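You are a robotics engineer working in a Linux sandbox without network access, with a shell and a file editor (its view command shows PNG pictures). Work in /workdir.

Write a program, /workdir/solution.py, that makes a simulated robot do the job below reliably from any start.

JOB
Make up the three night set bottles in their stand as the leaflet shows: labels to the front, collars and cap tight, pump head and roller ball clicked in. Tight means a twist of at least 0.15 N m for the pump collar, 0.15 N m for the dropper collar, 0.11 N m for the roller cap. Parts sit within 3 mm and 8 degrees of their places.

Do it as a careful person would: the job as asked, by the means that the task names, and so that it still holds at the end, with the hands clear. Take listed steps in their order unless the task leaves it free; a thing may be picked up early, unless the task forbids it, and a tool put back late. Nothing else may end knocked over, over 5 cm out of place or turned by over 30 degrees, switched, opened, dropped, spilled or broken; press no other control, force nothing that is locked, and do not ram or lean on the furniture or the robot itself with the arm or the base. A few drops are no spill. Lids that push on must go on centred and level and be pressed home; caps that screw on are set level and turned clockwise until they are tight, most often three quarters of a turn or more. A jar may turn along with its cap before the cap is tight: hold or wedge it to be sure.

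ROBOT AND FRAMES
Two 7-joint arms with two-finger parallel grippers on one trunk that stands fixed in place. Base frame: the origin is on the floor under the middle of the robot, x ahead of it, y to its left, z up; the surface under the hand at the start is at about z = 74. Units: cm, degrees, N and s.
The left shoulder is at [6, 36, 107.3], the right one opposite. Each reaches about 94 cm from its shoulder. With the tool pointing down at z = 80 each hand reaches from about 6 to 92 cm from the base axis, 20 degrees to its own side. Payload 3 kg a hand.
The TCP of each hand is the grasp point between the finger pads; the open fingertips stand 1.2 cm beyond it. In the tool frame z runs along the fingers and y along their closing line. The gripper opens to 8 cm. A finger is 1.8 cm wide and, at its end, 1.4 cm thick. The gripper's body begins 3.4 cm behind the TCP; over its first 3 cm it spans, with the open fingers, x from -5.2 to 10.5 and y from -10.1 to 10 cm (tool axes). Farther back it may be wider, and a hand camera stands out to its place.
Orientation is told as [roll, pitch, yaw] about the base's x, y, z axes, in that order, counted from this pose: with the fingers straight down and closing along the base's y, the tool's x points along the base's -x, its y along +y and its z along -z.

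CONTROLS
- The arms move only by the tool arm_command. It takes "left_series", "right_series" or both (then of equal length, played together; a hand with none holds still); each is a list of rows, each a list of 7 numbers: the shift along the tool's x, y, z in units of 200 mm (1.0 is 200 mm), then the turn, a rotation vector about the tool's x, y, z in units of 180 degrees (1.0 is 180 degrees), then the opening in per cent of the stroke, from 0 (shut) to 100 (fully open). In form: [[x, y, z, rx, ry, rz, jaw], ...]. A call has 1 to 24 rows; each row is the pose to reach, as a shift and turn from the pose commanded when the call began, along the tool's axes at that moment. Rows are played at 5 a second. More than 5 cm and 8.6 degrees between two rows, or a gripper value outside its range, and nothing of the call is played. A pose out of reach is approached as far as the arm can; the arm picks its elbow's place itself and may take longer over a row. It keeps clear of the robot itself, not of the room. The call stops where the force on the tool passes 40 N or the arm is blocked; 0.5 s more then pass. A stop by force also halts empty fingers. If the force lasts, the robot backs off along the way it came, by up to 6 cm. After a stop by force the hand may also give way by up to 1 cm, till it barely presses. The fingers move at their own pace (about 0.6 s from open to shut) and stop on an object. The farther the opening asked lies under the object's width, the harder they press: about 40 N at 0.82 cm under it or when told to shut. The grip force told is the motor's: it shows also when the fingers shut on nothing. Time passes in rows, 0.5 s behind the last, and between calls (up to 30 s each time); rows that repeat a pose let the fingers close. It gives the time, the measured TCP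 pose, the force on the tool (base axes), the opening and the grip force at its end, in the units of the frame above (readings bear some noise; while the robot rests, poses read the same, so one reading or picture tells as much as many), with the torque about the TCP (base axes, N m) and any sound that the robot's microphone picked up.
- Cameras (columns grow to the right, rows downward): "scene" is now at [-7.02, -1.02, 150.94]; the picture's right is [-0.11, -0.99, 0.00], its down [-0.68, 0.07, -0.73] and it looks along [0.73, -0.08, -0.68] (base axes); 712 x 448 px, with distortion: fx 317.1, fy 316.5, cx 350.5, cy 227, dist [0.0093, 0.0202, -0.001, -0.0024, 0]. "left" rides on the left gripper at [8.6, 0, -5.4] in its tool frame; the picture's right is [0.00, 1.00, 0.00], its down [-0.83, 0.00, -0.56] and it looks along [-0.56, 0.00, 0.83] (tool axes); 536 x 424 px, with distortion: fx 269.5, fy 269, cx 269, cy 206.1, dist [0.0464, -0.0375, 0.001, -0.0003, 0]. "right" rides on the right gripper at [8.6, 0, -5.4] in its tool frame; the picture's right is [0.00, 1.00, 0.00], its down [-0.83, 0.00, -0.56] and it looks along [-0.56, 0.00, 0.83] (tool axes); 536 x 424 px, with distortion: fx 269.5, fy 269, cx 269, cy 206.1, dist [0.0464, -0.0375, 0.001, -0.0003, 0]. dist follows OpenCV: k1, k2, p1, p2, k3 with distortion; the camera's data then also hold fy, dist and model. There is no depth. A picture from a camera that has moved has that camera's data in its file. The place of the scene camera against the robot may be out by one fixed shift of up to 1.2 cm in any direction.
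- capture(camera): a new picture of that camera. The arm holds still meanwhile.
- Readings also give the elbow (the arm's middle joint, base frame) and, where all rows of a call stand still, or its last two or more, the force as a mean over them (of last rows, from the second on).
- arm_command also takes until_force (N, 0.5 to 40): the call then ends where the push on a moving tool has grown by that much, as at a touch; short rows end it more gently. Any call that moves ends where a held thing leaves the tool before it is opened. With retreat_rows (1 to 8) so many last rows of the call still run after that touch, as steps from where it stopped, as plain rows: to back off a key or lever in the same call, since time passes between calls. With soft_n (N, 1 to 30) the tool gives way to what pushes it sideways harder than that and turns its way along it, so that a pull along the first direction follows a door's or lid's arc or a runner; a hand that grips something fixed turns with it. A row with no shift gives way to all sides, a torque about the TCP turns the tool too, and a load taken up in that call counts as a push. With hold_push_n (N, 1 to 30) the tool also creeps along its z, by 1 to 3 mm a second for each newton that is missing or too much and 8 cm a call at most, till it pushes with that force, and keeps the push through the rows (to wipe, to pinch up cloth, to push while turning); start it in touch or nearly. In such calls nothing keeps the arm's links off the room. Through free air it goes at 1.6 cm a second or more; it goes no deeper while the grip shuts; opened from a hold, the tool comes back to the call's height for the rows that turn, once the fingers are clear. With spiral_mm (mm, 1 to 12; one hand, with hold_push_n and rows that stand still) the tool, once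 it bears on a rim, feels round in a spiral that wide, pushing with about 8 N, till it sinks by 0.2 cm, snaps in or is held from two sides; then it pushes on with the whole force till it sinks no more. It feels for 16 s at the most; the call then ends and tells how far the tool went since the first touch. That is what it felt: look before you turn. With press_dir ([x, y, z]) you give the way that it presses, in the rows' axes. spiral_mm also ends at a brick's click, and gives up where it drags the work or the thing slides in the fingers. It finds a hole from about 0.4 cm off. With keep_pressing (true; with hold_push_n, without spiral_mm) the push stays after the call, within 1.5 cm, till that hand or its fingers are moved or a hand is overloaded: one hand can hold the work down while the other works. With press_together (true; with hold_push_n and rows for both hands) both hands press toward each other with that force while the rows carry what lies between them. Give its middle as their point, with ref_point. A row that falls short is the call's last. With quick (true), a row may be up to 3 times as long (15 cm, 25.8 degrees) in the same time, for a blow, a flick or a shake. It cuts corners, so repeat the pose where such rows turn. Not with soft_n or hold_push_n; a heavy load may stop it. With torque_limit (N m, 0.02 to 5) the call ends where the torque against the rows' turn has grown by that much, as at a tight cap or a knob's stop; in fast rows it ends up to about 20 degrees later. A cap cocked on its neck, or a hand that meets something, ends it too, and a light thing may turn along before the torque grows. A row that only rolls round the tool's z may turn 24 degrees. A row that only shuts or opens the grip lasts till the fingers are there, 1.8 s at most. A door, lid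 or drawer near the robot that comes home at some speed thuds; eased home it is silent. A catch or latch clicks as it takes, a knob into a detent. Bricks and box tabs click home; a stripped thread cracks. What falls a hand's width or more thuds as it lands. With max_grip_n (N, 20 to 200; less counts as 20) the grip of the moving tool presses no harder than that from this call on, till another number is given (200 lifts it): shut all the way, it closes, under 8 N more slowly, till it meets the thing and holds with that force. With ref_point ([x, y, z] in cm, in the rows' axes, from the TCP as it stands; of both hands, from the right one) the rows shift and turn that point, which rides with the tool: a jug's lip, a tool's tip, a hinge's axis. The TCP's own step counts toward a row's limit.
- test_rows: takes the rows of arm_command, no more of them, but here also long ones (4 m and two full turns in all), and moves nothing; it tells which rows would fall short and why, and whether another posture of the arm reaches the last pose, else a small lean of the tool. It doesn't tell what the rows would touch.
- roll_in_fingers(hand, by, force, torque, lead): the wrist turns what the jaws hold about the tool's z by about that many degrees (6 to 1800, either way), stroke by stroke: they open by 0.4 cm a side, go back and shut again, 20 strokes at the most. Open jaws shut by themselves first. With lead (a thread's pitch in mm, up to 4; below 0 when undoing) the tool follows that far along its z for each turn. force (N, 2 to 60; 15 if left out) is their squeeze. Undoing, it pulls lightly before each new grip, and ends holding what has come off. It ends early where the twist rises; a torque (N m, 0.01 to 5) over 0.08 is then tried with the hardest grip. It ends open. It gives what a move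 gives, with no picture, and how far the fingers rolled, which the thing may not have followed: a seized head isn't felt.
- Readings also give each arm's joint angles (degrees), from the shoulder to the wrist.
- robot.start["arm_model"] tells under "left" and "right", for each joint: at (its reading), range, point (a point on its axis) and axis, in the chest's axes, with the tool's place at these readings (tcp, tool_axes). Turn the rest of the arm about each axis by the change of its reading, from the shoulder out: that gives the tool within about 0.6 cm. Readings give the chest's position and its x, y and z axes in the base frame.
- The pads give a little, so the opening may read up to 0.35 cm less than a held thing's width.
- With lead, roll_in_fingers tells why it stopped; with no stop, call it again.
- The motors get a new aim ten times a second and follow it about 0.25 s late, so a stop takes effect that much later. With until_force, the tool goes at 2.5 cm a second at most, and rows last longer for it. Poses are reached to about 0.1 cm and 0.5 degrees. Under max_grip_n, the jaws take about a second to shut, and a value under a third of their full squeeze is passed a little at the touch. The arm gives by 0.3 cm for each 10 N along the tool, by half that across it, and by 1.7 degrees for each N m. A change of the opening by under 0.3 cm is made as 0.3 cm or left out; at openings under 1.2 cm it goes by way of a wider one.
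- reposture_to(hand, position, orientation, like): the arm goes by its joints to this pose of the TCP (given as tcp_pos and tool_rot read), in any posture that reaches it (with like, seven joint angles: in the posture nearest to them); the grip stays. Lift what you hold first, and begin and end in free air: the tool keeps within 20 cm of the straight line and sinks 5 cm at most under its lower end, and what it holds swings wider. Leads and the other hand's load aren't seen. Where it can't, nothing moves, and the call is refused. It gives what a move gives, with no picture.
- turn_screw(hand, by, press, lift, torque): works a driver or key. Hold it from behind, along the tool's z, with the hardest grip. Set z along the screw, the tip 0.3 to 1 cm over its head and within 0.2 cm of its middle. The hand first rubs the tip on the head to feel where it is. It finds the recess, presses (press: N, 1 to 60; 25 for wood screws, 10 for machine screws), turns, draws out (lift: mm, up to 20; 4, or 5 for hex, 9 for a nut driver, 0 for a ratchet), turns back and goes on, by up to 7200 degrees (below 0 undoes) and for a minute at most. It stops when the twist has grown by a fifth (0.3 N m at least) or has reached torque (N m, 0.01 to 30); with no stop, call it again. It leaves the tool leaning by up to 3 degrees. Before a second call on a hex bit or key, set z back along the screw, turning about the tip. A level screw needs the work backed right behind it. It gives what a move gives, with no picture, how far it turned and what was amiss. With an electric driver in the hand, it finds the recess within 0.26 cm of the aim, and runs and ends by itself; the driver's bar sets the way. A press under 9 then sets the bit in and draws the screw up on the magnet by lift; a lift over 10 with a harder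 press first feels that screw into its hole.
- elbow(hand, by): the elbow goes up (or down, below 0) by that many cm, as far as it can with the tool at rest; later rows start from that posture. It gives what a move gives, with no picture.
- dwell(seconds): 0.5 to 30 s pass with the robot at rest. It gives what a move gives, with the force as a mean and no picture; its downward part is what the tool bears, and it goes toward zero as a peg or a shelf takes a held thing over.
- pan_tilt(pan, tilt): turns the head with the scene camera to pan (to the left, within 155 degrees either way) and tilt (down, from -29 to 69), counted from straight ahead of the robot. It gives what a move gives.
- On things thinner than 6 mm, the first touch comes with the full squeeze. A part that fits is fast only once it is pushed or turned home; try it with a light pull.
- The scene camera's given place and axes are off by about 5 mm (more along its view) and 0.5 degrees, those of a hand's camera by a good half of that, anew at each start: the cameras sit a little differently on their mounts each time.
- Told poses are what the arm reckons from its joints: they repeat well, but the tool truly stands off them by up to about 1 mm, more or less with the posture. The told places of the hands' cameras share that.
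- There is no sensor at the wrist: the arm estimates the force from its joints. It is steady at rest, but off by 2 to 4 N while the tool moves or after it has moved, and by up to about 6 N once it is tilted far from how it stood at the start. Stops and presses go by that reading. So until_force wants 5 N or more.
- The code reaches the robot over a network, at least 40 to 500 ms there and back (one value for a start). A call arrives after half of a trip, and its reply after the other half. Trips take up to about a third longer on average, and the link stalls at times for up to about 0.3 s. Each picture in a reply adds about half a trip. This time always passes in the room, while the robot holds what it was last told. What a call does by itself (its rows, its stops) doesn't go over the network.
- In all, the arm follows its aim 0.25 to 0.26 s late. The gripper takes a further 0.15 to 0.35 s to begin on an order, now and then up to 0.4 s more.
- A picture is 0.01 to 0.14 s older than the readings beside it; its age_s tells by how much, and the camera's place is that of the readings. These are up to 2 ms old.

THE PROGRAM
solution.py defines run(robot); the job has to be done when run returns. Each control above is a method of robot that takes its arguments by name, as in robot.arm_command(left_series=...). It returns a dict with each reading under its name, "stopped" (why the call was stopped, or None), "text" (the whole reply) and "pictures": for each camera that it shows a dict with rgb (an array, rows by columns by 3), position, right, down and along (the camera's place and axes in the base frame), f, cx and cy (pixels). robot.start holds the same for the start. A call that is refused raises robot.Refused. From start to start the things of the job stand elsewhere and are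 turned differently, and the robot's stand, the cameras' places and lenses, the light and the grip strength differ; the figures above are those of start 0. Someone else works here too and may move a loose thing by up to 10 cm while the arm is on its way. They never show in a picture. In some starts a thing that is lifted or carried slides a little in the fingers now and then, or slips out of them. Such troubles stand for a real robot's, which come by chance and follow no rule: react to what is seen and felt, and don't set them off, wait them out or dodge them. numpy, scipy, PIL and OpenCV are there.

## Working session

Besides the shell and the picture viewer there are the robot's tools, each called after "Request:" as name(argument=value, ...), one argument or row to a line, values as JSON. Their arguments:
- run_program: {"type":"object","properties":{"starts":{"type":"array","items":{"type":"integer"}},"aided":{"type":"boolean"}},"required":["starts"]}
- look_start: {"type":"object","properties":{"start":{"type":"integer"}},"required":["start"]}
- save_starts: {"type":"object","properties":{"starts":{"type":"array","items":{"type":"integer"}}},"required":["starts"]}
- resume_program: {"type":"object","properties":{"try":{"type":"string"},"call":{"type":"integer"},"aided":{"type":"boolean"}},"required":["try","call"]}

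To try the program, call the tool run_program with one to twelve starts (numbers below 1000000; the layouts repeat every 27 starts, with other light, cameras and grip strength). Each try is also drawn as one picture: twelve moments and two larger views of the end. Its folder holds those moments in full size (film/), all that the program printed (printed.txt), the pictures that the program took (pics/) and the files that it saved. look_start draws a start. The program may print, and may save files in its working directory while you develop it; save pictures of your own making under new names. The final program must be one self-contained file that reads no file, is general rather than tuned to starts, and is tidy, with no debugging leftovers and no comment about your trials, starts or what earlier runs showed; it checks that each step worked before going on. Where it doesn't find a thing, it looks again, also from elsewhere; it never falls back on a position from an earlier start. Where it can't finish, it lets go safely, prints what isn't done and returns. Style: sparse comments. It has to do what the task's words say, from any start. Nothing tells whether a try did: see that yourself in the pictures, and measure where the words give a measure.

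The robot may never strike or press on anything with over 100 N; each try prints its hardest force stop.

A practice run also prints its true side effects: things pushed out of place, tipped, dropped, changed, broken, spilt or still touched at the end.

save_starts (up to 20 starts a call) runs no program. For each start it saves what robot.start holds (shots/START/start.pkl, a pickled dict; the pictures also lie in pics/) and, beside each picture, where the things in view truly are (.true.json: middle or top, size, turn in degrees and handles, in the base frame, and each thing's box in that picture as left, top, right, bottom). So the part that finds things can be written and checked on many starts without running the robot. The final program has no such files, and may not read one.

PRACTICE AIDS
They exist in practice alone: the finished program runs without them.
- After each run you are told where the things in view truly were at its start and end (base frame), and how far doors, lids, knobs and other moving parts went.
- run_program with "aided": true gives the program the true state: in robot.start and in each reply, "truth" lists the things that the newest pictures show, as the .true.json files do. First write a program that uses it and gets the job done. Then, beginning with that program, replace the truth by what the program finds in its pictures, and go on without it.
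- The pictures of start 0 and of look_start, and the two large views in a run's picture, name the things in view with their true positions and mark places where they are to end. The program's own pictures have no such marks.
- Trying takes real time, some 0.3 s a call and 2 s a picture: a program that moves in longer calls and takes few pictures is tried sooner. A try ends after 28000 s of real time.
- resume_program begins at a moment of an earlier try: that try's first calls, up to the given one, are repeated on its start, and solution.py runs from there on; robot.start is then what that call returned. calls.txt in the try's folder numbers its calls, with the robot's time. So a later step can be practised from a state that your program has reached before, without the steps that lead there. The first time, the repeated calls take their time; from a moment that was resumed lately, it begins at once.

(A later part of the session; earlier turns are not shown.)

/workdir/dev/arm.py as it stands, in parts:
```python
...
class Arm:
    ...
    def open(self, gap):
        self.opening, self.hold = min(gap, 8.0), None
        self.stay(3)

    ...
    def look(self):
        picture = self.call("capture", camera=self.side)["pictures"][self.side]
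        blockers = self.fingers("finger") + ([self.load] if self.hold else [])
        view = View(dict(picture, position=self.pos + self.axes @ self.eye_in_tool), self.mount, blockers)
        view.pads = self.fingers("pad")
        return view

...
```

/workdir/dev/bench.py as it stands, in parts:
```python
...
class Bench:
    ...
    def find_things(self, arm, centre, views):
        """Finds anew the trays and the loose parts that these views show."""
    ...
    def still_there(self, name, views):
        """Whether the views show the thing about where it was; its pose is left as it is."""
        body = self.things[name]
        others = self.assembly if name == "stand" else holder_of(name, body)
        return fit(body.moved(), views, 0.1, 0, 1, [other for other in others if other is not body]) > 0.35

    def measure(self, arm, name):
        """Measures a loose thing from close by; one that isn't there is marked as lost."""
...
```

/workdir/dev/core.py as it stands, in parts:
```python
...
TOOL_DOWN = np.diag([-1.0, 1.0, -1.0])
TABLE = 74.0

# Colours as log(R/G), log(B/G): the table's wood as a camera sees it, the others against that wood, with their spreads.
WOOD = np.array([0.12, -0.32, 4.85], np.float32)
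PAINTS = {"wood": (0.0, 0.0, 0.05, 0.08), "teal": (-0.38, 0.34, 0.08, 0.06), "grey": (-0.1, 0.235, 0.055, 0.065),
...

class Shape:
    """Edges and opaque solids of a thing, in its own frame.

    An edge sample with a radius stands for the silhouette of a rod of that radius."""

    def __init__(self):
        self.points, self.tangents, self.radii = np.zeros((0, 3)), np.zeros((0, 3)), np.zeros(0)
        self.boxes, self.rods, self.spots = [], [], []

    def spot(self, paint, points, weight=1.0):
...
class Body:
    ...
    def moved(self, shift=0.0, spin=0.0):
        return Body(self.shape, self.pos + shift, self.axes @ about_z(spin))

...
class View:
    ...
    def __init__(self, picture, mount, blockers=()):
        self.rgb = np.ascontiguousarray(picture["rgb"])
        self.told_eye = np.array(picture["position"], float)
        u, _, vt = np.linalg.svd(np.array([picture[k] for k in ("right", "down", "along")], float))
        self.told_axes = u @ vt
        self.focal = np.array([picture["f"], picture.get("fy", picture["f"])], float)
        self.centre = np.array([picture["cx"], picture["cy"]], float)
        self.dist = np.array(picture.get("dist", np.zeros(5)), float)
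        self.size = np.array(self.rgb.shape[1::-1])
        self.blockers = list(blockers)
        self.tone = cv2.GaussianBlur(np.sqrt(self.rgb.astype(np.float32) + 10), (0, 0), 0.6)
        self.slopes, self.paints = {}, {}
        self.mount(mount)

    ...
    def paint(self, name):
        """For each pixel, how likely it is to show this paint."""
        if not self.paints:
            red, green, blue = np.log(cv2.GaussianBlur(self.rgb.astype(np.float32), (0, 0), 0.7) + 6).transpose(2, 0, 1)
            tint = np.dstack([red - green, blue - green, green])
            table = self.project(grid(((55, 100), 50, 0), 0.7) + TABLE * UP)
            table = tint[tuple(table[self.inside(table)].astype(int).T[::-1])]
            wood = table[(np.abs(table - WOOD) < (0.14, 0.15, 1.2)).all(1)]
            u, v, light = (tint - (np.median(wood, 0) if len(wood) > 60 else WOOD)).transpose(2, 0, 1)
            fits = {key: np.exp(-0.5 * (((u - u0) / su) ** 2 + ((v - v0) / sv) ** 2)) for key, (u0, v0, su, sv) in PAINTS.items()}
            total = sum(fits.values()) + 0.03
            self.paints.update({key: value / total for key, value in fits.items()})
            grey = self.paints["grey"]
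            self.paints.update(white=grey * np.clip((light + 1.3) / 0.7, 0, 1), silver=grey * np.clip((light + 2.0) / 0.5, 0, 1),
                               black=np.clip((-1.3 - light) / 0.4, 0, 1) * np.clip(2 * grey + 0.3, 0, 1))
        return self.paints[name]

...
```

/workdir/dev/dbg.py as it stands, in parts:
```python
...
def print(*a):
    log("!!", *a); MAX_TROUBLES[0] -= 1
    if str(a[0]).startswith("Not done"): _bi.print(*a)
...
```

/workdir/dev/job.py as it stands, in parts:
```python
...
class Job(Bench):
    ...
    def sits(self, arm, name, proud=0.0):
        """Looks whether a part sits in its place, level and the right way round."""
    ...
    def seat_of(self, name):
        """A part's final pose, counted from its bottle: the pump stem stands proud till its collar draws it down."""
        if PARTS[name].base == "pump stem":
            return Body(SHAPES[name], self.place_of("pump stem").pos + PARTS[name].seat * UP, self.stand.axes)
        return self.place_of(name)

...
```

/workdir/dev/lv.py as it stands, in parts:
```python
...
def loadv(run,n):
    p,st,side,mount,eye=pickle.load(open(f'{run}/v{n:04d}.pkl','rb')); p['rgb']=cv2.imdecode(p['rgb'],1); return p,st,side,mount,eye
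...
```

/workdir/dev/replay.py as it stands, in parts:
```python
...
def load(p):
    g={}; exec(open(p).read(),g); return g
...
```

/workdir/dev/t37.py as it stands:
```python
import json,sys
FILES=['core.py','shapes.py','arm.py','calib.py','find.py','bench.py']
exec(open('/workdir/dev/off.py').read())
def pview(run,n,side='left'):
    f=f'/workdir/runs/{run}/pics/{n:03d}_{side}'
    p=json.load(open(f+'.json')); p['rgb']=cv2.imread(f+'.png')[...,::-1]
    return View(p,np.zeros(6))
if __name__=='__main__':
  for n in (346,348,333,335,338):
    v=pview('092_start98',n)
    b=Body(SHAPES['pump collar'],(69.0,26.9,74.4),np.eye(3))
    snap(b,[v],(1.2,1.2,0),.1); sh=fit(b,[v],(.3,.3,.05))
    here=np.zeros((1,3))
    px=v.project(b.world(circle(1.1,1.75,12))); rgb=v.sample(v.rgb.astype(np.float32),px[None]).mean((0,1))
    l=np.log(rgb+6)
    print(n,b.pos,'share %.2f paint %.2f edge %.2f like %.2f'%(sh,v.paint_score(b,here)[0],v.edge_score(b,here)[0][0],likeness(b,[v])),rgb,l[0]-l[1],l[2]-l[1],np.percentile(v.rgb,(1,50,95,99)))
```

```bash
cd /workdir; grep -h -- "-- measure" runs/08[6-9]*/log.txt runs/09*/log.txt | sed -E 's/.*measure ([a-z]+( [a-z]+)*) \[.*fit\[([0-9.]+)\] like\[([0-9.]+)\].*/\1,\3,\4/' | python -c "
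import sys,collections,numpy as np
d=collections.defaultdict(list)
for l in sys.stdin:
    a=l.strip().split(',')
    if len(a)==3: d[a[0]].append((float(a[1]),float(a[2])))
for k,v in d.items():
    v=np.array(v); print(k,len(v),'fit',np.percentile(v[:,0],(0,10,50)).round(2),'like',np.percentile(v[:,1],(0,10,50)).round(2))
"; grep -h -- "FAILED measure" runs/0[6-9]*/log.txt | head -30
```

```text
lotion bottle 36 fit [0.53 0.6  0.72] like [0.35 0.37 0.4 ]
serum bottle 37 fit [0.52 0.58 0.68] like [0.3  0.35 0.38]
eye gel bottle 38 fit [0.56 0.59 0.7 ] like [0.38 0.42 0.44]
pump stem 36 fit [0.44 0.49 0.61] like [0.36 0.38 0.43]
pump collar 40 fit [0.45 0.57 0.72] like [0.38 0.5  0.56]
pump head 27 fit [0.53 0.65 0.76] like [0.48 0.5  0.53]
pipette 26 fit [0.52 0.64 0.78] like [0.38 0.44 0.55]
dropper collar 26 fit [0.61 0.72 0.82] like [0.42 0.46 0.64]
roller ball 27 fit [0.51 0.56 0.73] like [0.28 0.34 0.4 ]
roller cap 24 fit [0.47 0.52 0.6 ] like [0.42 0.44 0.46]
[202] -- FAILED measure pump collar {'fit': [0.0], 'likeness': [0.0]}
[306] -- FAILED measure pump stem {'fit': [0.21], 'likeness': [0.0]}
[1644] -- FAILED measure roller cap {'fit': [0.24], 'likeness': [0.02]}
[1477] -- FAILED measure roller cap {'fit': [0.26], 'likeness': [0.14]}
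[634] -- FAILED measure roller ball {'fit': [0.7], 'likeness': [0.26]}
[220] -- FAILED measure pump collar {'fit': [0.0], 'likeness': [0.0]}
[200] -- FAILED measure pump collar {'fit': [0.0], 'likeness': [0.0]}
[582] -- FAILED measure dropper collar {'fit': [0.05], 'likeness': [0.0]}
[597] -- FAILED measure roller cap {'fit': [0.1], 'likeness': [0.0]}
[210] -- FAILED measure pump collar {'fit': [0.07], 'likeness': [0.0]}
[119] -- FAILED measure serum bottle {'fit': [0.12], 'likeness': [0.0]}
```

```bash
cd /workdir; cat > dev/t39.py <<'EOF'
import glob,cv2,numpy as np,re,os,sys
rows=[]
for r in sorted(glob.glob('/workdir/shots/*'),key=lambda s:int(s.split('/')[-1]))+sorted(glob.glob('/workdir/runs/0[5-9]*')):
    for side in ('left','right','scene'):
        fs=sorted(glob.glob(r+f'/pics/*_{side}.png'))[:1]
        if not fs: continue
        n=int(re.findall(r'(\d+)$',r)[0]) if re.findall(r'(\d+)$',r) else -1
        if any(x[0]==n and x[1]==side for x in rows): continue
        im=cv2.imread(fs[0]).astype(np.float32); g=im[...,1]
        rows.append((n,side,np.percentile(g,90),np.mean(g>=250),np.median(np.abs(g-cv2.blur(g,(3,3)))),np.percentile(np.abs(cv2.Sobel(cv2.GaussianBlur(g,(0,0),.5),-1,1,0)),99.5)/np.percentile(np.abs(cv2.Sobel(cv2.GaussianBlur(g,(0,0),2.5),-1,1,0)),99.5),fs[0]))
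print(len(rows))
for side in ('left','right','scene'):
    v=[x for x in rows if x[1]==side]; print(side,len(v),np.percentile([x[2] for x in v],(0,5,10,25,50,75,90,95,100)).round())
    print('  dark',[(x[0],int(x[2])) for x in sorted(v,key=lambda x:x[2])[:9]])
    print('  bright',[(x[0],int(x[2]),round(float(x[3]),2)) for x in sorted(v,key=lambda x:-x[2])[:6]])
    print('  noisy',[(x[0],round(float(x[4]),1)) for x in sorted(v,key=lambda x:-x[4])[:6]])
    print('  soft',[(x[0],round(float(x[5]),2)) for x in sorted(v,key=lambda x:x[5])[:6]],np.median([x[5] for x in v]))
EOF
python dev/t39.py
```

```text
315
left 105 [ 83. 115. 123. 130. 139. 147. 156. 158. 168.]
  dark [(98, 83), (61, 108), (91, 109), (84, 111), (82, 112), (19, 115), (92, 115), (2, 119), (27, 122)]
  bright [(17, 168, 0.0), (50, 163, 0.0), (68, 162, 0.0), (1017, 160, 0.0), (5, 159, 0.0), (67, 158, 0.0)]
  noisy [(37, 1.6), (71, 1.6), (75, 1.6), (10, 1.4), (1015, 1.4), (1017, 1.4)]
  soft [(87, 1.57), (21, 1.63), (24, 1.66), (56, 1.7), (27, 1.71), (14, 1.79)] 2.1963472
right 105 [112. 119. 121. 128. 136. 146. 156. 160. 191.]
  dark [(20, 112), (58, 113), (99, 114), (1010, 115), (17, 117), (4, 119), (1, 120), (1013, 120), (48, 120)]
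  bright [(24, 191, 0.01), (97, 175, 0.0), (1002, 163, 0.0), (1017, 162, 0.0), (62, 161, 0.0), (22, 160, 0.01)]
  noisy [(97, 1.6), (64, 1.4), (15, 1.4), (24, 1.4), (54, 1.4), (69, 1.4)]
  soft [(70, 1.7), (77, 1.77), (91, 1.78), (100, 1.83), (48, 1.85), (78, 1.85)] 2.1818445
scene 105 [ 80. 104. 106. 115. 120. 127. 133. 137. 142.]
  dark [(92, 80), (60, 91), (45, 97), (61, 97), (65, 104), (78, 104), (84, 104), (23, 105), (56, 105)]
  bright [(76, 142, 0.01), (72, 140, 0.01), (74, 139, 0.01), (6, 137, 0.01), (21, 137, 0.0), (29, 137, 0.0)]
  noisy [(3, 1.4), (22, 1.4), (26, 1.4), (1011, 1.4), (1019, 1.4), (54, 1.4)]
  soft [(84, 2.11), (62, 2.15), (37, 2.15), (78, 2.15), (81, 2.19), (100, 2.19)] 2.367293
```

```bash
cd /workdir/dev; cat replay.py; echo ------; cat t36.py; echo ------; cat t34.py; echo -----; cat t18.py; nproc
```

```text
# replays the recorded pictures of a run's calls through two builds and compares the vision results
import sys,pickle,glob,re,numpy as np,cv2
def load(p):
    g={}; exec(open(p).read(),g); return g
def trial(g,run):
    from lv import loadv
    start=pickle.load(open('/workdir/shots/0/start.pkl','rb')); out=[]
    class R: pass
    r=R(); r.start=start; j=g['Job'](r)
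    def view(n):
        p,st,side,m,eye=loadv(run,n); a=j.arms[side=='right']; a.readings.update(st); a.mount=m; a.eye_in_tool=eye; s=st['state']; a.level=s['level']
        a.hold=None; a.call=lambda *x,**k:{'pictures':{side:p}}
        j.things={k:g['Body'](g['SHAPES'][k.split()[-1] if k.endswith('tray') else k],*q) for k,q in s['things'].items()}; j.mounted=list(s['mounted'])
        return a,a.look()
    caps=[]
    for l in open(run+'/log.txt'):
        m=re.match(r'\[(\d+)\]   capture (left|right)',l)
        if m: caps.append(int(m[1]))
        m=re.match(r'\[\d+\] -- (sits|measure) (.*?) (True|False|\[)',l)
        if m:
            (a,v1),(a,v2)=view(caps[-2]),view(caps[-1]); V=[v1,v2]
            j.see=lambda *x,it=iter(V*9):next(it)
            out.append(float(bool(getattr(j,m[1])(a,m[2])))); out+=[*j.things[m[2]].pos,j.things[m[2]].yaw,*j.stand.pos]
        if '-- calibrate ' in l:
            V=[view(n)[1] for n in caps[-3:]]; a=view(caps[-1])[0]; out.append(g['calibrate_on_stand'](a,V,j.stand)); out+=list(a.mount)
            a,v=view(caps[-6]); g['calibrate_on_pads'](a,v); out+=list(a.mount)
            V=[view(n)[1] for n in caps[-6:-3]]; a=view(caps[-1])[0]; [v.mount(a.mount) for v in V]; j.scores={k:0 for k in j.things}; j.find_things(a,j.things[a.side+' tray'].pos,V)
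            out+=[x for b in j.things.values() for x in (*b.pos,b.yaw)]
    return np.array(out)
A,B=(trial(load(p),'/workdir/runs/091_start80') for p in sys.argv[1:])
print(len(A),len(B),np.abs(A-B).max())
------
exec(open('t18.py').read().split("if __name__")[0])
from collections import Counter
rng=np.random.default_rng(int(sys.argv[1])); C={}
R_={'lotion bottle':2.7,'serum bottle':2.3,'eye gel bottle':1.85,'pump collar':1.6,'dropper collar':1.3,'roller cap':1.2,'pump head':2.4}
for it in range(150):
    n=rng.integers(27); j=bench(n); s=j.stand
    j.follow('stand',Body(s.shape,[70,2,74],about_z(-90)))
    name=list(R_)[rng.integers(7)]
    for k in list(PARTS)[1:]:
        if k==name: break
        j.things[k]=j.place_of(k); j.mounted.append(k)
    b=j.things[name]; tray=j.things[j.tray_under(b.pos)]
    for _ in range(200):
        d=rng.uniform(4,10); a=rng.uniform(0,7); p=b.pos+(d*math.cos(a),d*math.sin(a),0)
        if (np.abs((p-tray.pos)@tray.axes)[:2]>np.array(TRAY_HALF)-.5-R_[name]).any(): continue
        if all(apart(p,o.pos)>R_[name]+R_.get(k,1)+.3 for k,o in j.things.items() if k not in (name,*TRAYS,'stand')): break
    else: continue
    b.pos=p; g=j.place_of(name); arm=j.choose_arm(name,g); e,p,A=j.plan_grip(arm,name,g); how='direct'
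    if e<.2: sp=j.free_spot(arm,name); e,p,A=j.plan_grip(arm,name,sp); how='aside'
    C.setdefault(name,Counter())['NOWAY' if e<NO_WAY else f"{how}{abs(math.degrees(math.asin(A[2,0]))):.0f}{'H'*int(p[2]-b.pos[2]-PARTS[name].grip>.8)}"]+=1
    if e<NO_WAY: print(name,'near',[(k,round(apart(b.pos,o.pos),1)) for k,o in j.things.items() if k!=name and apart(b.pos,o.pos)<6],((b.pos-tray.pos)@tray.axes)[:2],round(arm.reach(b.pos),1),round(e,1))
for k,c in C.items(): print(k,dict(c))
------
FILES=['core.py','shapes.py','arm.py','calib.py','find.py','bench.py','job.py']
exec(open('off.py').read())
start=pickle.load(open('/workdir/shots/23/start.pkl','rb'))
class R: pass
def job_at(run,n):
    v=getview(run,n); st=v.arm.readings['state']; r=R(); r.start=start; j=Job(r)
    j.things={k:Body(SHAPES[k.split()[-1] if k in TRAYS else k],*p) for k,p in st['things'].items()}; j.mounted=list(st['mounted'])
    for a in j.arms: a.level=st['level']
    j.give_way_to=lambda a:None
    return j,v
if __name__=='__main__':
  for n in (186,210):
    j,v=job_at('089_start77/',n)
    for k,b in j.things.items(): print(k,b.pos,round(b.yaw))
    a=j.arms[0]; e,p,A=j.plan_grip(a,'pump collar',j.place_of('pump collar')); print(e,p,a.wrist_yaw(p,A),A[2,0])
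-----
FILES=['core.py','shapes.py','arm.py','calib.py','find.py','bench.py','job.py']
exec(open('off.py').read())
import json
def layout(n):
    T={}
    for c in ('scene','left','right'):
        j=json.load(open(f'/workdir/shots/{n}/pics/000_{c}.true.json')); T.update(truths({'truth':j}))
    return T
ref={}
for n in range(27):
    T=layout(n)
    for k in SEARCH_ORDER:
        t='left serum tray' if k in('lotion bottle','eye gel bottle','pump stem','pump collar','pump head') else 'right serum tray'
        if k in T and t in T: ref.setdefault(k,(t,(T[k].pos-T[t].pos)@T[t].axes,T[t].axes.T@T[k].axes))
class R: pass
def bench(n):
    r=R(); r.start=pickle.load(open(f'/workdir/shots/{n}/start.pkl','rb')); j=Job(r); T=layout(n)
    for k,(t,p,A) in ref.items():
        if t not in T and k in T: B=T[k].axes@A.T; T[t]=Body(None,T[k].pos-B@p,B)
    for k,(t,p,A) in ref.items():
        if k not in T: T[k]=Body(SHAPES[k],T[t].world(p),T[t].axes@A)
        j.things[k]=T[k]; j.things.update({k+' holder':h for h in holder_of(k,T[k])})
    j.things['stand']=T['stand']
    for s in('left','right'): t=T[s+' serum tray']; j.things[s+' tray']=Body(SHAPES['tray'],t.pos,t.axes)
    j.give_way_to=lambda a:None
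    return j
def pose(a,p,A): return f"{a.wrist_yaw(p,A):.0f}/{math.degrees(math.asin(A[2,0])):.0f}"
if __name__=='__main__':
  for n in map(int,sys.argv[1:]):
    t0=time.time()
    try: j=bench(n)
    except KeyError: print(n,'skip'); continue
    pass; s=j.stand; out=[f"{n} {s.pos[:2]} {j.reach_round(s):.1f}"]
    edge=(j.things['left tray'].pos[0]+j.things['right tray'].pos[0])/2-19
    if j.reach_round(s)<2.5 or abs(wrap(s.yaw+90))>30:
        class V:
            eye=np.array([0,0,1e4]); blockers=[]
            def paint(s,n): return np.ones((9,9),np.float32)
            def project(s,p): return p[:,:2]
            def inside(s,px): return px[:,0]>edge
            def sample(s,im,px): return np.ones(px.shape[:2])
        g=j.place_for_stand(V()); a=j.choose_arm('stand',g); e,p,A=j.plan_grip(a,'stand',g)
        out.append(f"-> {g.pos[:2]-s.pos[:2]} {j.reach_round(g):.1f} {a.side[0]} {e:.1f} {pose(a,p,A)}"); j.follow('stand',g)
    for k in list(PARTS)[1:]:
        g=j.place_of(k); a=j.choose_arm(k,g); e,p,A=j.plan_grip(a,k,g)
        if e<.2 and k not in HOLDERS:
            sp=j.free_spot(a,k); e,p,A=j.plan_grip(a,k,sp); out.append(f'ASIDE {sp.pos} {e:.1f} {pose(a,p,A)}'); j.things[k]=sp; e,p,A=j.plan_grip(a,k,g)
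        h=Hold(k,j.things[k],p,A)
        q,B=h.tool_pose(j.best_turn(a,h,g,PARTS[k].entry+3)[1])
        out.append(f"|{a.side[0]}{e:.1f} {pose(a,p,A)}>{a.wrist_yaw(q,B):.0f}")
        j.things[k]=g; j.mounted.append(k)
        if k in TURNING:
            b=bottle_of(k); f,l=j.sweep(a,k,j.things[b].world((0,0,j.seat_of(k).pos[2]-j.things[b].pos[2]+TURNING[k])),PARTS[k].width+1); out.append(f"S{f-l:.0f}")
    print(*out)
  print(time.time()-t0)
2
```

```bash
cd /workdir/dev; cp core.py old/core_092.py; cp bench.py old/bench_092.py; cp job.py old/job_092.py; cat > t40.py <<'EOF'
# replay of vision steps with changed exposure: t40.py BUILD GAIN NOISE runs...
import sys,pickle,glob,re,numpy as np,cv2,collections
from lv import loadv
g={}; exec(open(sys.argv[1]).read(),g); GAIN=float(sys.argv[2]); NOISE=float(sys.argv[3]); rng=np.random.default_rng(0)
start=pickle.load(open('/workdir/shots/0/start.pkl','rb'))
class R: pass
S=collections.defaultdict(list); last={}
for fn in ('fit','likeness'):
    def w(f=g[fn],fn=fn):
        def h(*a,**k): r=f(*a,**k); last[fn]=r; return r
        return h
    g[fn]=w()
def trial(run):
    r=R(); r.start=start; j=g['Job'](r)
    def view(n):
        p,st,side,m,eye=loadv(run,n); a=j.arms[side=='right']; a.readings.update(st); a.mount=m; a.eye_in_tool=eye; s=st['state']; a.level=s['level']
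        nz=cv2.GaussianBlur(rng.normal(size=p['rgb'].shape).astype(np.float32),(0,0),.45)*1.4
        p['rgb']=np.clip(p['rgb']*GAIN+NOISE*nz,0,255).round().astype(np.uint8)
        a.hold=s['hold'] and g['Hold'].__new__(g['Hold'])
        if a.hold: a.hold.name,a.hold.offset,a.hold.axes=s['hold']
        a.call=lambda *x,**k:{'pictures':{side:p}}
        j.things={k:g['Body'](g['SHAPES'][k.split()[-1] if k.endswith('tray') else k],*q) for k,q in s['things'].items()}; j.mounted=list(s['mounted'])
        return a,a.look()
    caps=[]; num=lambda t:np.array(re.findall(r'-?[\d.]+',t),float)
    for l in open(run+'/log.txt'):
        m=re.match(r'\[(\d+)\]   capture (left|right)',l)
        if m: caps.append(int(m[1]))
        m=re.match(r'\[\d+\] -- measure (.*?) \[(.*?)\] e\[(.*?)\]',l)
        if m:
            (a,v1),(a,v2)=view(caps[-2]),view(caps[-1]); V=[v1,v2]; j.see=lambda *x,it=iter(V*9):next(it); b=j.things[m[1]]; b0=b.moved()
            try: j.measure(a,m[1]); ok=1
            except g['Trouble']: ok=0
            S['measure '+m[1]].append((ok,last['likeness'],last['fit'],np.linalg.norm((b.pos-num(m[2])+num(m[3]))[:2])))
            for d in ((4.5,0,0),(0,-4.5,0)):
                b=b0.moved(np.array(d))
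                if min(g['apart'](b.pos,o.pos) for k,o in j.things.items() if 'tray' not in k)<3.5: continue
                g['refine'](m[1],b,V); S['absent'].append((1,g['likeness'](b,V,g['holder_of'](m[1],b)),last['fit'],0))
        m=re.match(r'\[\d+\] -- sits (.*?) (True|False)',l)
        if m and m[2]=='True':
            (a,v1),(a,v2)=view(caps[-2]),view(caps[-1]); V=[v1,v2]; j.see=lambda *x,it=iter(V*9):next(it); j.find_stand=lambda a:None
            try: ok=j.sits(a,m[1],.9*(m[1] in (*g['CAPS'],'pump stem')))
            except g['Trouble']: ok=0
            S['sits '+m[1]].append((ok,0,last['fit'],g['apart'](j.things[m[1]].pos,j.seat_of(m[1]).pos)))
        m=re.match(r'\[\d+\] -- still_there (.*?) (True|False)',l)
        if m and m[2]=='True' and rng.random()<(.25 if m[1]=='stand' else 1):
            a,v=view(caps[-1]); S['still '+('stand' if m[1]=='stand' else 'part')].append((j.still_there(m[1],[v]),0,last['fit'],0))
            if m[1] not in j.mounted and m[1]!='stand':
                j.things[m[1]].pos+=(0,1.1,0); S['still shifted'].append((not j.still_there(m[1],[v]),0,last['fit'],0))
        if '-- calibrate ' in l:
            V=[view(n)[1] for n in caps[-3:]]; a=view(caps[-1])[0]; m0=a.mount.copy(); sh=g['calibrate_on_stand'](a,V,j.stand); S['calib'].append((sh>.55,0,sh,np.linalg.norm((a.mount-m0)[:3])))
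            mount=a.mount; V=[view(n)[1] for n in caps[-6:-3]]; a=view(caps[-1])[0]; [v.mount(mount) for v in V]; j.scores={k:0 for k in j.things}; j.find_things(a,j.things[a.side+' tray'].pos,V)
            for k in g['SEARCH_ORDER']:
                if (k in ('lotion bottle','eye gel bottle','pump stem','pump collar','pump head'))==(a.side=='left'): S['find '+k].append((k in j.things,j.scores.get(k,0),0,0))
for run in sys.argv[4:]: trial(glob.glob('/workdir/runs/'+run)[0])
for k in sorted(S):
    v=np.array(S[k],float); print(f"{k:24s} ok {int(v[:,0].sum())}/{len(v)} like {v[:,1].min():.2f}/{np.median(v[:,1]):.2f}/{v[:,1].max():.2f} fit {v[:,2].min():.2f}/{np.median(v[:,2]):.2f}/{v[:,2].max():.2f} err {np.median(v[:,3]):.2f}/{v[:,3].max():.2f}")
EOF
python - <<'EOF'
s=open('/workdir/dev/core.py').read()
s=s.replace('''        self.rgb = np.ascontiguousarray(picture["rgb"])
''','''        rgb = np.ascontiguousarray(picture["rgb"], np.float32)
        self.rgb = rgb * float(max(BRIGHT / (np.percentile(rgb[..., 1], 90) + 1), 1))
''').replace("np.sqrt(self.rgb.astype(np.float32) + 10)","np.sqrt(self.rgb + 10)").replace("cv2.GaussianBlur(self.rgb.astype(np.float32), (0, 0), 0.7)","cv2.GaussianBlur(self.rgb, (0, 0), 0.7)")
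s=s.replace('''TABLE = 74.0
''','''TABLE = 74.0
# Pictures whose light parts are dimmer than this are brightened.
BRIGHT = 140
''')
open('/workdir/dev/core.py','w').write(s)
EOF
cat build.sh; cat core.py shapes.py arm.py calib.py find.py bench.py job.py > /tmp/new.py; python t37.py
R="091_start79 091_start82 091_start85 091_start88"
(time python t40.py old/sol_092_clean.py 0.45 1.5 $R > /tmp/a.txt) 2>&1 | grep real & python t40.py /tmp/new.py 0.45 1.5 $R > /tmp/b.txt; wait; paste /tmp/a.txt <(cut -c25- /tmp/b.txt)
```

```text
#!/bin/bash
cd /workdir/dev; cat "$@" > ../solution.py; python3 -m py_compile ../solution.py
346 [68.698 27.273 74.404] share 0.51 paint 0.28 edge 0.59 like 0.16 [33.247 20.443  3.804] 0.39490128 -0.99214554 [  0.     58.154 159.385 187.385]
348 [68.533 26.947 74.399] share 0.60 paint 0.36 edge 0.55 like 0.20 [26.965 15.358  1.5  ] 0.43402886 -1.0465522 [  0.     70.    160.323 189.677]
333 [68.684 27.317 74.401] share 0.84 paint 0.62 edge 0.62 like 0.38 [37.361 24.68   6.499] 0.34595847 -0.8979311 [  0.     86.667 168.889 195.556]
335 [68.366 27.155 74.399] share 0.92 paint 0.75 edge 0.72 like 0.54 [72.413 51.601 10.112] 0.3084488 -1.2739589 [  3.944  86.761 163.662 179.437]
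338 [68.472 26.653 74.399] share 0.93 paint 0.60 edge 0.74 like 0.45 [69.522 49.452  7.94 ] 0.30890656 -1.3807268 [  4.242  78.485 165.455 184.545]
real	1m16.682s
absent                   ok 80/80 like 0.00/0.00/0.03 fit 0.01/0.05/0.14 err 0.00/0.00	 ok 80/80 like 0.00/0.00/0.03 fit 0.08/0.19/0.28 err 0.00/0.00
calib                    ok 8/8 like 0.00/0.00/0.00 fit 0.73/0.76/0.82 err 0.07/0.11	 ok 8/8 like 0.00/0.00/0.00 fit 0.77/0.80/0.84 err 0.07/0.11
find dropper collar      ok 4/4 like 0.66/0.68/0.69 fit 0.00/0.00/0.00 err 0.00/0.00	 ok 4/4 like 0.73/0.75/0.77 fit 0.00/0.00/0.00 err 0.00/0.00
find eye gel bottle      ok 4/4 like 0.34/0.35/0.35 fit 0.00/0.00/0.00 err 0.00/0.00	 ok 4/4 like 0.40/0.40/0.40 fit 0.00/0.00/0.00 err 0.00/0.00
find lotion bottle       ok 4/4 like 0.29/0.33/0.34 fit 0.00/0.00/0.00 err 0.00/0.00	 ok 4/4 like 0.34/0.39/0.41 fit 0.00/0.00/0.00 err 0.00/0.00
find pipette             ok 4/4 like 0.37/0.43/0.51 fit 0.00/0.00/0.00 err 0.00/0.00	 ok 4/4 like 0.38/0.44/0.52 fit 0.00/0.00/0.00 err 0.00/0.00
find pump collar         ok 4/4 like 0.51/0.54/0.55 fit 0.00/0.00/0.00 err 0.00/0.00	 ok 4/4 like 0.59/0.61/0.66 fit 0.00/0.00/0.00 err 0.00/0.00
find pump head           ok 0/4 like 0.00/0.00/0.00 fit 0.00/0.00/0.00 err 0.00/0.00	 ok 4/4 like 0.42/0.45/0.48 fit 0.00/0.00/0.00 err 0.00/0.00
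find pump stem           ok 4/4 like 0.45/0.49/0.55 fit 0.00/0.00/0.00 err 0.00/0.00	 ok 4/4 like 0.50/0.57/0.64 fit 0.00/0.00/0.00 err 0.00/0.00
find roller ball         ok 4/4 like 0.35/0.38/0.40 fit 0.00/0.00/0.00 err 0.00/0.00	 ok 4/4 like 0.37/0.41/0.46 fit 0.00/0.00/0.00 err 0.00/0.00
find roller cap          ok 3/4 like 0.00/0.29/0.31 fit 0.00/0.00/0.00 err 0.00/0.00	 ok 4/4 like 0.32/0.35/0.37 fit 0.00/0.00/0.00 err 0.00/0.00
find serum bottle        ok 4/4 like 0.33/0.33/0.34 fit 0.00/0.00/0.00 err 0.00/0.00	 ok 4/4 like 0.35/0.37/0.38 fit 0.00/0.00/0.00 err 0.00/0.00
measure dropper collar   ok 5/5 like 0.57/0.59/0.63 fit 0.73/0.76/0.90 err 0.09/0.14	 ok 5/5 like 0.62/0.63/0.71 fit 0.76/0.81/0.94 err 0.09/0.13
measure eye gel bottle   ok 5/5 like 0.32/0.35/0.38 fit 0.54/0.58/0.73 err 0.06/0.08	 ok 5/5 like 0.37/0.39/0.45 fit 0.68/0.70/0.83 err 0.06/0.08
measure lotion bottle    ok 4/4 like 0.28/0.30/0.31 fit 0.58/0.64/0.71 err 0.06/0.06	 ok 4/4 like 0.33/0.36/0.37 fit 0.72/0.75/0.82 err 0.06/0.06
measure pipette          ok 3/4 like 0.26/0.33/0.40 fit 0.75/0.77/0.78 err 0.03/0.08	 ok 4/4 like 0.34/0.35/0.43 fit 0.80/0.82/0.87 err 0.03/0.08
measure pump collar      ok 4/4 like 0.41/0.45/0.46 fit 0.45/0.64/0.70 err 0.06/0.10	 ok 4/4 like 0.40/0.43/0.49 fit 0.56/0.73/0.82 err 0.06/0.10
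measure pump head        ok 1/4 like 0.24/0.27/0.27 fit 0.53/0.57/0.65 err 0.06/0.12	 ok 4/4 like 0.42/0.46/0.51 fit 0.78/0.81/0.88 err 0.06/0.12
measure pump stem        ok 4/4 like 0.34/0.36/0.38 fit 0.53/0.57/0.71 err 0.06/0.08	 ok 4/4 like 0.39/0.41/0.44 fit 0.59/0.60/0.76 err 0.06/0.06
measure roller ball      ok 4/4 like 0.36/0.37/0.40 fit 0.62/0.68/0.80 err 0.07/0.12	 ok 4/4 like 0.37/0.39/0.44 fit 0.67/0.73/0.84 err 0.07/0.12
measure roller cap       ok 4/4 like 0.29/0.31/0.32 fit 0.41/0.44/0.51 err 0.05/0.09	 ok 4/4 like 0.37/0.38/0.41 fit 0.56/0.66/0.71 err 0.06/0.10
measure serum bottle     ok 0/5 like 0.17/0.24/0.25 fit 0.49/0.55/0.63 err 0.02/0.14	 ok 5/5 like 0.28/0.35/0.37 fit 0.60/0.65/0.73 err 0.03/0.14
sits dropper collar      ok 8/8 like 0.00/0.00/0.00 fit 0.60/0.73/0.85 err 0.03/0.08	 ok 8/8 like 0.00/0.00/0.00 fit 0.67/0.77/0.88 err 0.03/0.06
sits eye gel bottle      ok 4/4 like 0.00/0.00/0.00 fit 0.58/0.61/0.67 err 0.05/0.11	 ok 4/4 like 0.00/0.00/0.00 fit 0.68/0.70/0.77 err 0.05/0.13
sits lotion bottle       ok 4/4 like 0.00/0.00/0.00 fit 0.59/0.63/0.68 err 0.05/0.08	 ok 4/4 like 0.00/0.00/0.00 fit 0.73/0.76/0.81 err 0.06/0.09
sits pipette             ok 4/4 like 0.00/0.00/0.00 fit 0.59/0.61/0.63 err 0.09/0.18	 ok 4/4 like 0.00/0.00/0.00 fit 0.76/0.77/0.78 err 0.10/0.19
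sits pump collar         ok 8/8 like 0.00/0.00/0.00 fit 0.47/0.61/0.71 err 0.14/0.22	 ok 8/8 like 0.00/0.00/0.00 fit 0.62/0.69/0.79 err 0.12/0.22
sits pump head           ok 16/16 like 0.00/0.00/0.00 fit 0.46/0.53/0.59 err 0.12/0.16	 ok 16/16 like 0.00/0.00/0.00 fit 0.56/0.64/0.68 err 0.12/0.16
sits pump stem           ok 4/4 like 0.00/0.00/0.00 fit 0.44/0.49/0.55 err 0.26/0.27	 ok 4/4 like 0.00/0.00/0.00 fit 0.53/0.59/0.64 err 0.25/0.27
sits roller ball         ok 4/4 like 0.00/0.00/0.00 fit 0.52/0.59/0.69 err 0.02/0.05	 ok 4/4 like 0.00/0.00/0.00 fit 0.58/0.63/0.76 err 0.02/0.05
sits roller cap          ok 8/8 like 0.00/0.00/0.00 fit 0.53/0.61/0.68 err 0.04/0.15	 ok 8/8 like 0.00/0.00/0.00 fit 0.61/0.72/0.80 err 0.04/0.06
sits serum bottle        ok 4/4 like 0.00/0.00/0.00 fit 0.44/0.51/0.59 err 0.03/0.07	 ok 4/4 like 0.00/0.00/0.00 fit 0.55/0.62/0.75 err 0.05/0.06
still part               ok 44/46 like 0.00/0.00/0.00 fit 0.32/0.59/0.87 err 0.00/0.00	 ok 46/46 like 0.00/0.00/0.00 fit 0.51/0.71/0.94 err 0.00/0.00
still shifted            ok 42/42 like 0.00/0.00/0.00 fit 0.01/0.10/0.28 err 0.00/0.00	 ok 33/42 like 0.00/0.00/0.00 fit 0.12/0.26/0.46 err 0.00/0.00
still stand              ok 31/31 like 0.00/0.00/0.00 fit 0.36/0.54/0.83 err 0.00/0.00	 ok 31/31 like 0.00/0.00/0.00 fit 0.44/0.63/0.89 err 0.00/0.00
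```

```bash
cd /workdir/dev; python - <<'EOF'
s=open('/workdir/dev/core.py').read()
s=s.replace('''        rgb = np.ascontiguousarray(picture["rgb"], np.float32)
        self.rgb = rgb * float(max(BRIGHT / (np.percentile(rgb[..., 1], 90) + 1), 1))
''','''        self.rgb = brightened(np.ascontiguousarray(picture["rgb"], np.uint8))
''').replace('''# Pictures whose light parts are dimmer than this are brightened.
BRIGHT = 140
''','')
s=s.replace('''class Shape:
''','''def brightened(rgb):
    """A dim picture as it would be with the usual exposure."""
    levels = np.arange(256)
    light = np.maximum(((levels + 14) / 269) ** 2.4 * (levels > 10), levels / 3295)
    gain = max(light[125] / light[max(int(np.percentile(rgb[..., 1], 90)), 20)], 1)
    return np.interp(gain * light, light, levels).astype(np.float32)[rgb]


class Shape:
''')
open('/workdir/dev/core.py','w').write(s)
s=open('/workdir/dev/t40.py').read()
s=s.replace("p['rgb']=np.clip(p['rgb']*GAIN+NOISE*nz,0,255)","p['rgb']=np.clip(np.interp(GAIN*LI,LI,LV)[p['rgb']]+NOISE*nz,0,255)").replace("class R: pass","LV=np.arange(256); LI=np.where(LV<10.3,LV/3295,((LV+14)/269)**2.4)\nclass R: pass")
open('/workdir/dev/t40.py','w').write(s)
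import cv2,numpy as np,glob
for r,side in (('092_start98','left'),('092_start98','right'),('092_start91','left'),('092_start97','right')):
    N=[];L=[]
    for f in sorted(glob.glob(f'/workdir/runs/{r}/pics/*_{side}.png'))[:10]:
        g=cv2.imread(f)[...,1].astype(np.float32); b=cv2.GaussianBlur(g,(0,0),2); fl=np.abs(cv2.Sobel(b,-1,1,0))+np.abs(cv2.Sobel(b,-1,0,1))<6
        N.append((g-b)[fl]); L.append(b[fl])
    N,L=np.concatenate(N),np.concatenate(L)
    print(r,side,[(a,round(float(1.48*np.median(np.abs(N[(L>a)&(L<a*1.4)]))),1)) for a in (5,10,20,40,60,100) if ((L>a)&(L<a*1.4)).sum()>100])
EOF
cat core.py shapes.py arm.py calib.py find.py bench.py job.py > /tmp/new.py; python t37.py
R="091_start79 091_start82 091_start85 091_start88"
python t40.py /tmp/new.py 1 0 $R > /tmp/a.txt & python t40.py /tmp/new.py 0.17 1.3 $R > /tmp/b.txt; wait; paste /tmp/a.txt <(cut -c25- /tmp/b.txt) | grep -v "^sits [delr]"
```

```text
092_start98 left [(5, 2.0), (10, 1.9), (20, 1.9), (40, 1.9), (60, 1.9)]
092_start98 right [(5, 1.0), (10, 1.0), (20, 0.9), (40, 0.9), (60, 0.9), (100, 1.0)]
092_start91 left [(5, 2.3), (10, 2.2), (20, 2.2), (40, 2.2), (60, 2.2), (100, 2.2)]
092_start97 right [(5, 2.5), (10, 2.5), (20, 2.5), (40, 2.4), (60, 2.4), (100, 2.5)]
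346 [68.733 27.348 74.404] share 0.48 paint 0.65 edge 0.62 like 0.40 [38.052 26.981  5.025] 0.28942108 -1.0958173 [  0.     59.064 142.82  165.987]
348 [68.503 26.952 74.404] share 0.70 paint 0.72 edge 0.58 like 0.42 [33.779 23.652  3.251] 0.29379463 -1.1647973 [  0.     69.398 143.532 167.626]
333 [68.691 27.316 74.402] share 0.84 paint 0.76 edge 0.63 like 0.48 [42.343 31.858 11.1  ] 0.24448347 -0.7947495 [  0.     82.934 150.604 172.552]
335 [68.367 27.154 74.4  ] share 0.94 paint 0.95 edge 0.68 like 0.64 [69.891 52.401 15.42 ] 0.2619691 -1.0030072 [  6.699  81.976 146.511 159.749]
338 [68.474 26.653 74.397] share 0.95 paint 0.84 edge 0.72 like 0.60 [68.293 51.644 12.963] 0.25373268 -1.1118019 [  7.762  75.733 147.873 163.708]
absent                   ok 80/80 like 0.00/0.00/0.03 fit 0.00/0.08/0.19 err 0.00/0.00	 ok 80/80 like 0.00/0.00/0.03 fit 0.05/0.21/0.32 err 0.00/0.00
calib                    ok 8/8 like 0.00/0.00/0.00 fit 0.76/0.80/0.84 err 0.06/0.11	 ok 8/8 like 0.00/0.00/0.00 fit 0.77/0.79/0.84 err 0.07/0.11
find dropper collar      ok 4/4 like 0.74/0.75/0.77 fit 0.00/0.00/0.00 err 0.00/0.00	 ok 4/4 like 0.73/0.74/0.77 fit 0.00/0.00/0.00 err 0.00/0.00
find eye gel bottle      ok 4/4 like 0.42/0.43/0.44 fit 0.00/0.00/0.00 err 0.00/0.00	 ok 4/4 like 0.37/0.38/0.40 fit 0.00/0.00/0.00 err 0.00/0.00
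find lotion bottle       ok 4/4 like 0.39/0.41/0.43 fit 0.00/0.00/0.00 err 0.00/0.00	 ok 4/4 like 0.33/0.38/0.39 fit 0.00/0.00/0.00 err 0.00/0.00
find pipette             ok 4/4 like 0.56/0.66/0.72 fit 0.00/0.00/0.00 err 0.00/0.00	 ok 3/4 like 0.00/0.32/0.37 fit 0.00/0.00/0.00 err 0.00/0.00
find pump collar         ok 4/4 like 0.66/0.67/0.68 fit 0.00/0.00/0.00 err 0.00/0.00	 ok 4/4 like 0.55/0.58/0.62 fit 0.00/0.00/0.00 err 0.00/0.00
find pump head           ok 4/4 like 0.50/0.52/0.53 fit 0.00/0.00/0.00 err 0.00/0.00	 ok 4/4 like 0.40/0.42/0.44 fit 0.00/0.00/0.00 err 0.00/0.00
find pump stem           ok 4/4 like 0.52/0.58/0.64 fit 0.00/0.00/0.00 err 0.00/0.00	 ok 4/4 like 0.50/0.56/0.64 fit 0.00/0.00/0.00 err 0.00/0.00
find roller ball         ok 4/4 like 0.41/0.47/0.49 fit 0.00/0.00/0.00 err 0.00/0.00	 ok 4/4 like 0.37/0.41/0.46 fit 0.00/0.00/0.00 err 0.00/0.00
find roller cap          ok 4/4 like 0.37/0.40/0.41 fit 0.00/0.00/0.00 err 0.00/0.00	 ok 4/4 like 0.32/0.35/0.38 fit 0.00/0.00/0.00 err 0.00/0.00
find serum bottle        ok 4/4 like 0.37/0.38/0.39 fit 0.00/0.00/0.00 err 0.00/0.00	 ok 4/4 like 0.33/0.36/0.36 fit 0.00/0.00/0.00 err 0.00/0.00
measure dropper collar   ok 5/5 like 0.65/0.68/0.73 fit 0.75/0.83/0.95 err 0.09/0.13	 ok 5/5 like 0.63/0.64/0.72 fit 0.75/0.82/0.94 err 0.09/0.13
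measure eye gel bottle   ok 5/5 like 0.41/0.44/0.46 fit 0.65/0.72/0.81 err 0.06/0.08	 ok 5/5 like 0.33/0.35/0.42 fit 0.66/0.70/0.82 err 0.06/0.08
measure lotion bottle    ok 4/4 like 0.39/0.40/0.41 fit 0.71/0.74/0.82 err 0.06/0.06	 ok 4/4 like 0.32/0.35/0.36 fit 0.70/0.74/0.80 err 0.06/0.06
measure pipette          ok 4/4 like 0.44/0.56/0.69 fit 0.76/0.82/0.85 err 0.03/0.08	 ok 3/4 like 0.23/0.27/0.33 fit 0.80/0.84/0.89 err 0.03/0.08
measure pump collar      ok 4/4 like 0.52/0.58/0.61 fit 0.45/0.73/0.79 err 0.06/0.08	 ok 4/4 like 0.36/0.39/0.44 fit 0.57/0.73/0.78 err 0.07/0.11
measure pump head        ok 4/4 like 0.53/0.53/0.55 fit 0.75/0.80/0.86 err 0.06/0.12	 ok 4/4 like 0.35/0.42/0.44 fit 0.75/0.80/0.84 err 0.06/0.12
measure pump stem        ok 4/4 like 0.42/0.45/0.47 fit 0.56/0.58/0.76 err 0.06/0.08	 ok 4/4 like 0.39/0.41/0.44 fit 0.57/0.59/0.74 err 0.06/0.08
measure roller ball      ok 4/4 like 0.39/0.42/0.43 fit 0.65/0.76/0.81 err 0.07/0.12	 ok 4/4 like 0.36/0.40/0.44 fit 0.66/0.73/0.85 err 0.07/0.12
measure roller cap       ok 4/4 like 0.43/0.45/0.47 fit 0.56/0.60/0.66 err 0.05/0.08	 ok 4/4 like 0.36/0.39/0.42 fit 0.58/0.67/0.72 err 0.06/0.10
measure serum bottle     ok 5/5 like 0.35/0.41/0.42 fit 0.61/0.68/0.72 err 0.03/0.14	 ok 2/5 like 0.19/0.27/0.32 fit 0.61/0.65/0.73 err 0.03/0.14
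sits pipette             ok 4/4 like 0.00/0.00/0.00 fit 0.79/0.81/0.82 err 0.09/0.18	 ok 4/4 like 0.00/0.00/0.00 fit 0.69/0.74/0.80 err 0.08/0.20
sits pump collar         ok 8/8 like 0.00/0.00/0.00 fit 0.55/0.70/0.79 err 0.13/0.21	 ok 8/8 like 0.00/0.00/0.00 fit 0.63/0.70/0.80 err 0.12/0.23
sits pump head           ok 16/16 like 0.00/0.00/0.00 fit 0.54/0.62/0.69 err 0.11/0.16	 ok 16/16 like 0.00/0.00/0.00 fit 0.56/0.64/0.70 err 0.12/0.15
sits pump stem           ok 4/4 like 0.00/0.00/0.00 fit 0.52/0.59/0.63 err 0.25/0.26	 ok 4/4 like 0.00/0.00/0.00 fit 0.52/0.58/0.64 err 0.25/0.27
sits serum bottle        ok 4/4 like 0.00/0.00/0.00 fit 0.54/0.62/0.71 err 0.04/0.05	 ok 4/4 like 0.00/0.00/0.00 fit 0.57/0.61/0.74 err 0.04/0.07
still part               ok 46/46 like 0.00/0.00/0.00 fit 0.46/0.68/0.96 err 0.00/0.00	 ok 46/46 like 0.00/0.00/0.00 fit 0.52/0.70/0.93 err 0.00/0.00
still shifted            ok 41/42 like 0.00/0.00/0.00 fit 0.00/0.13/0.35 err 0.00/0.00	 ok 22/42 like 0.00/0.00/0.00 fit 0.17/0.35/0.61 err 0.00/0.00
still stand              ok 31/31 like 0.00/0.00/0.00 fit 0.45/0.62/0.88 err 0.00/0.00	 ok 31/31 like 0.00/0.00/0.00 fit 0.44/0.63/0.86 err 0.00/0.00
```

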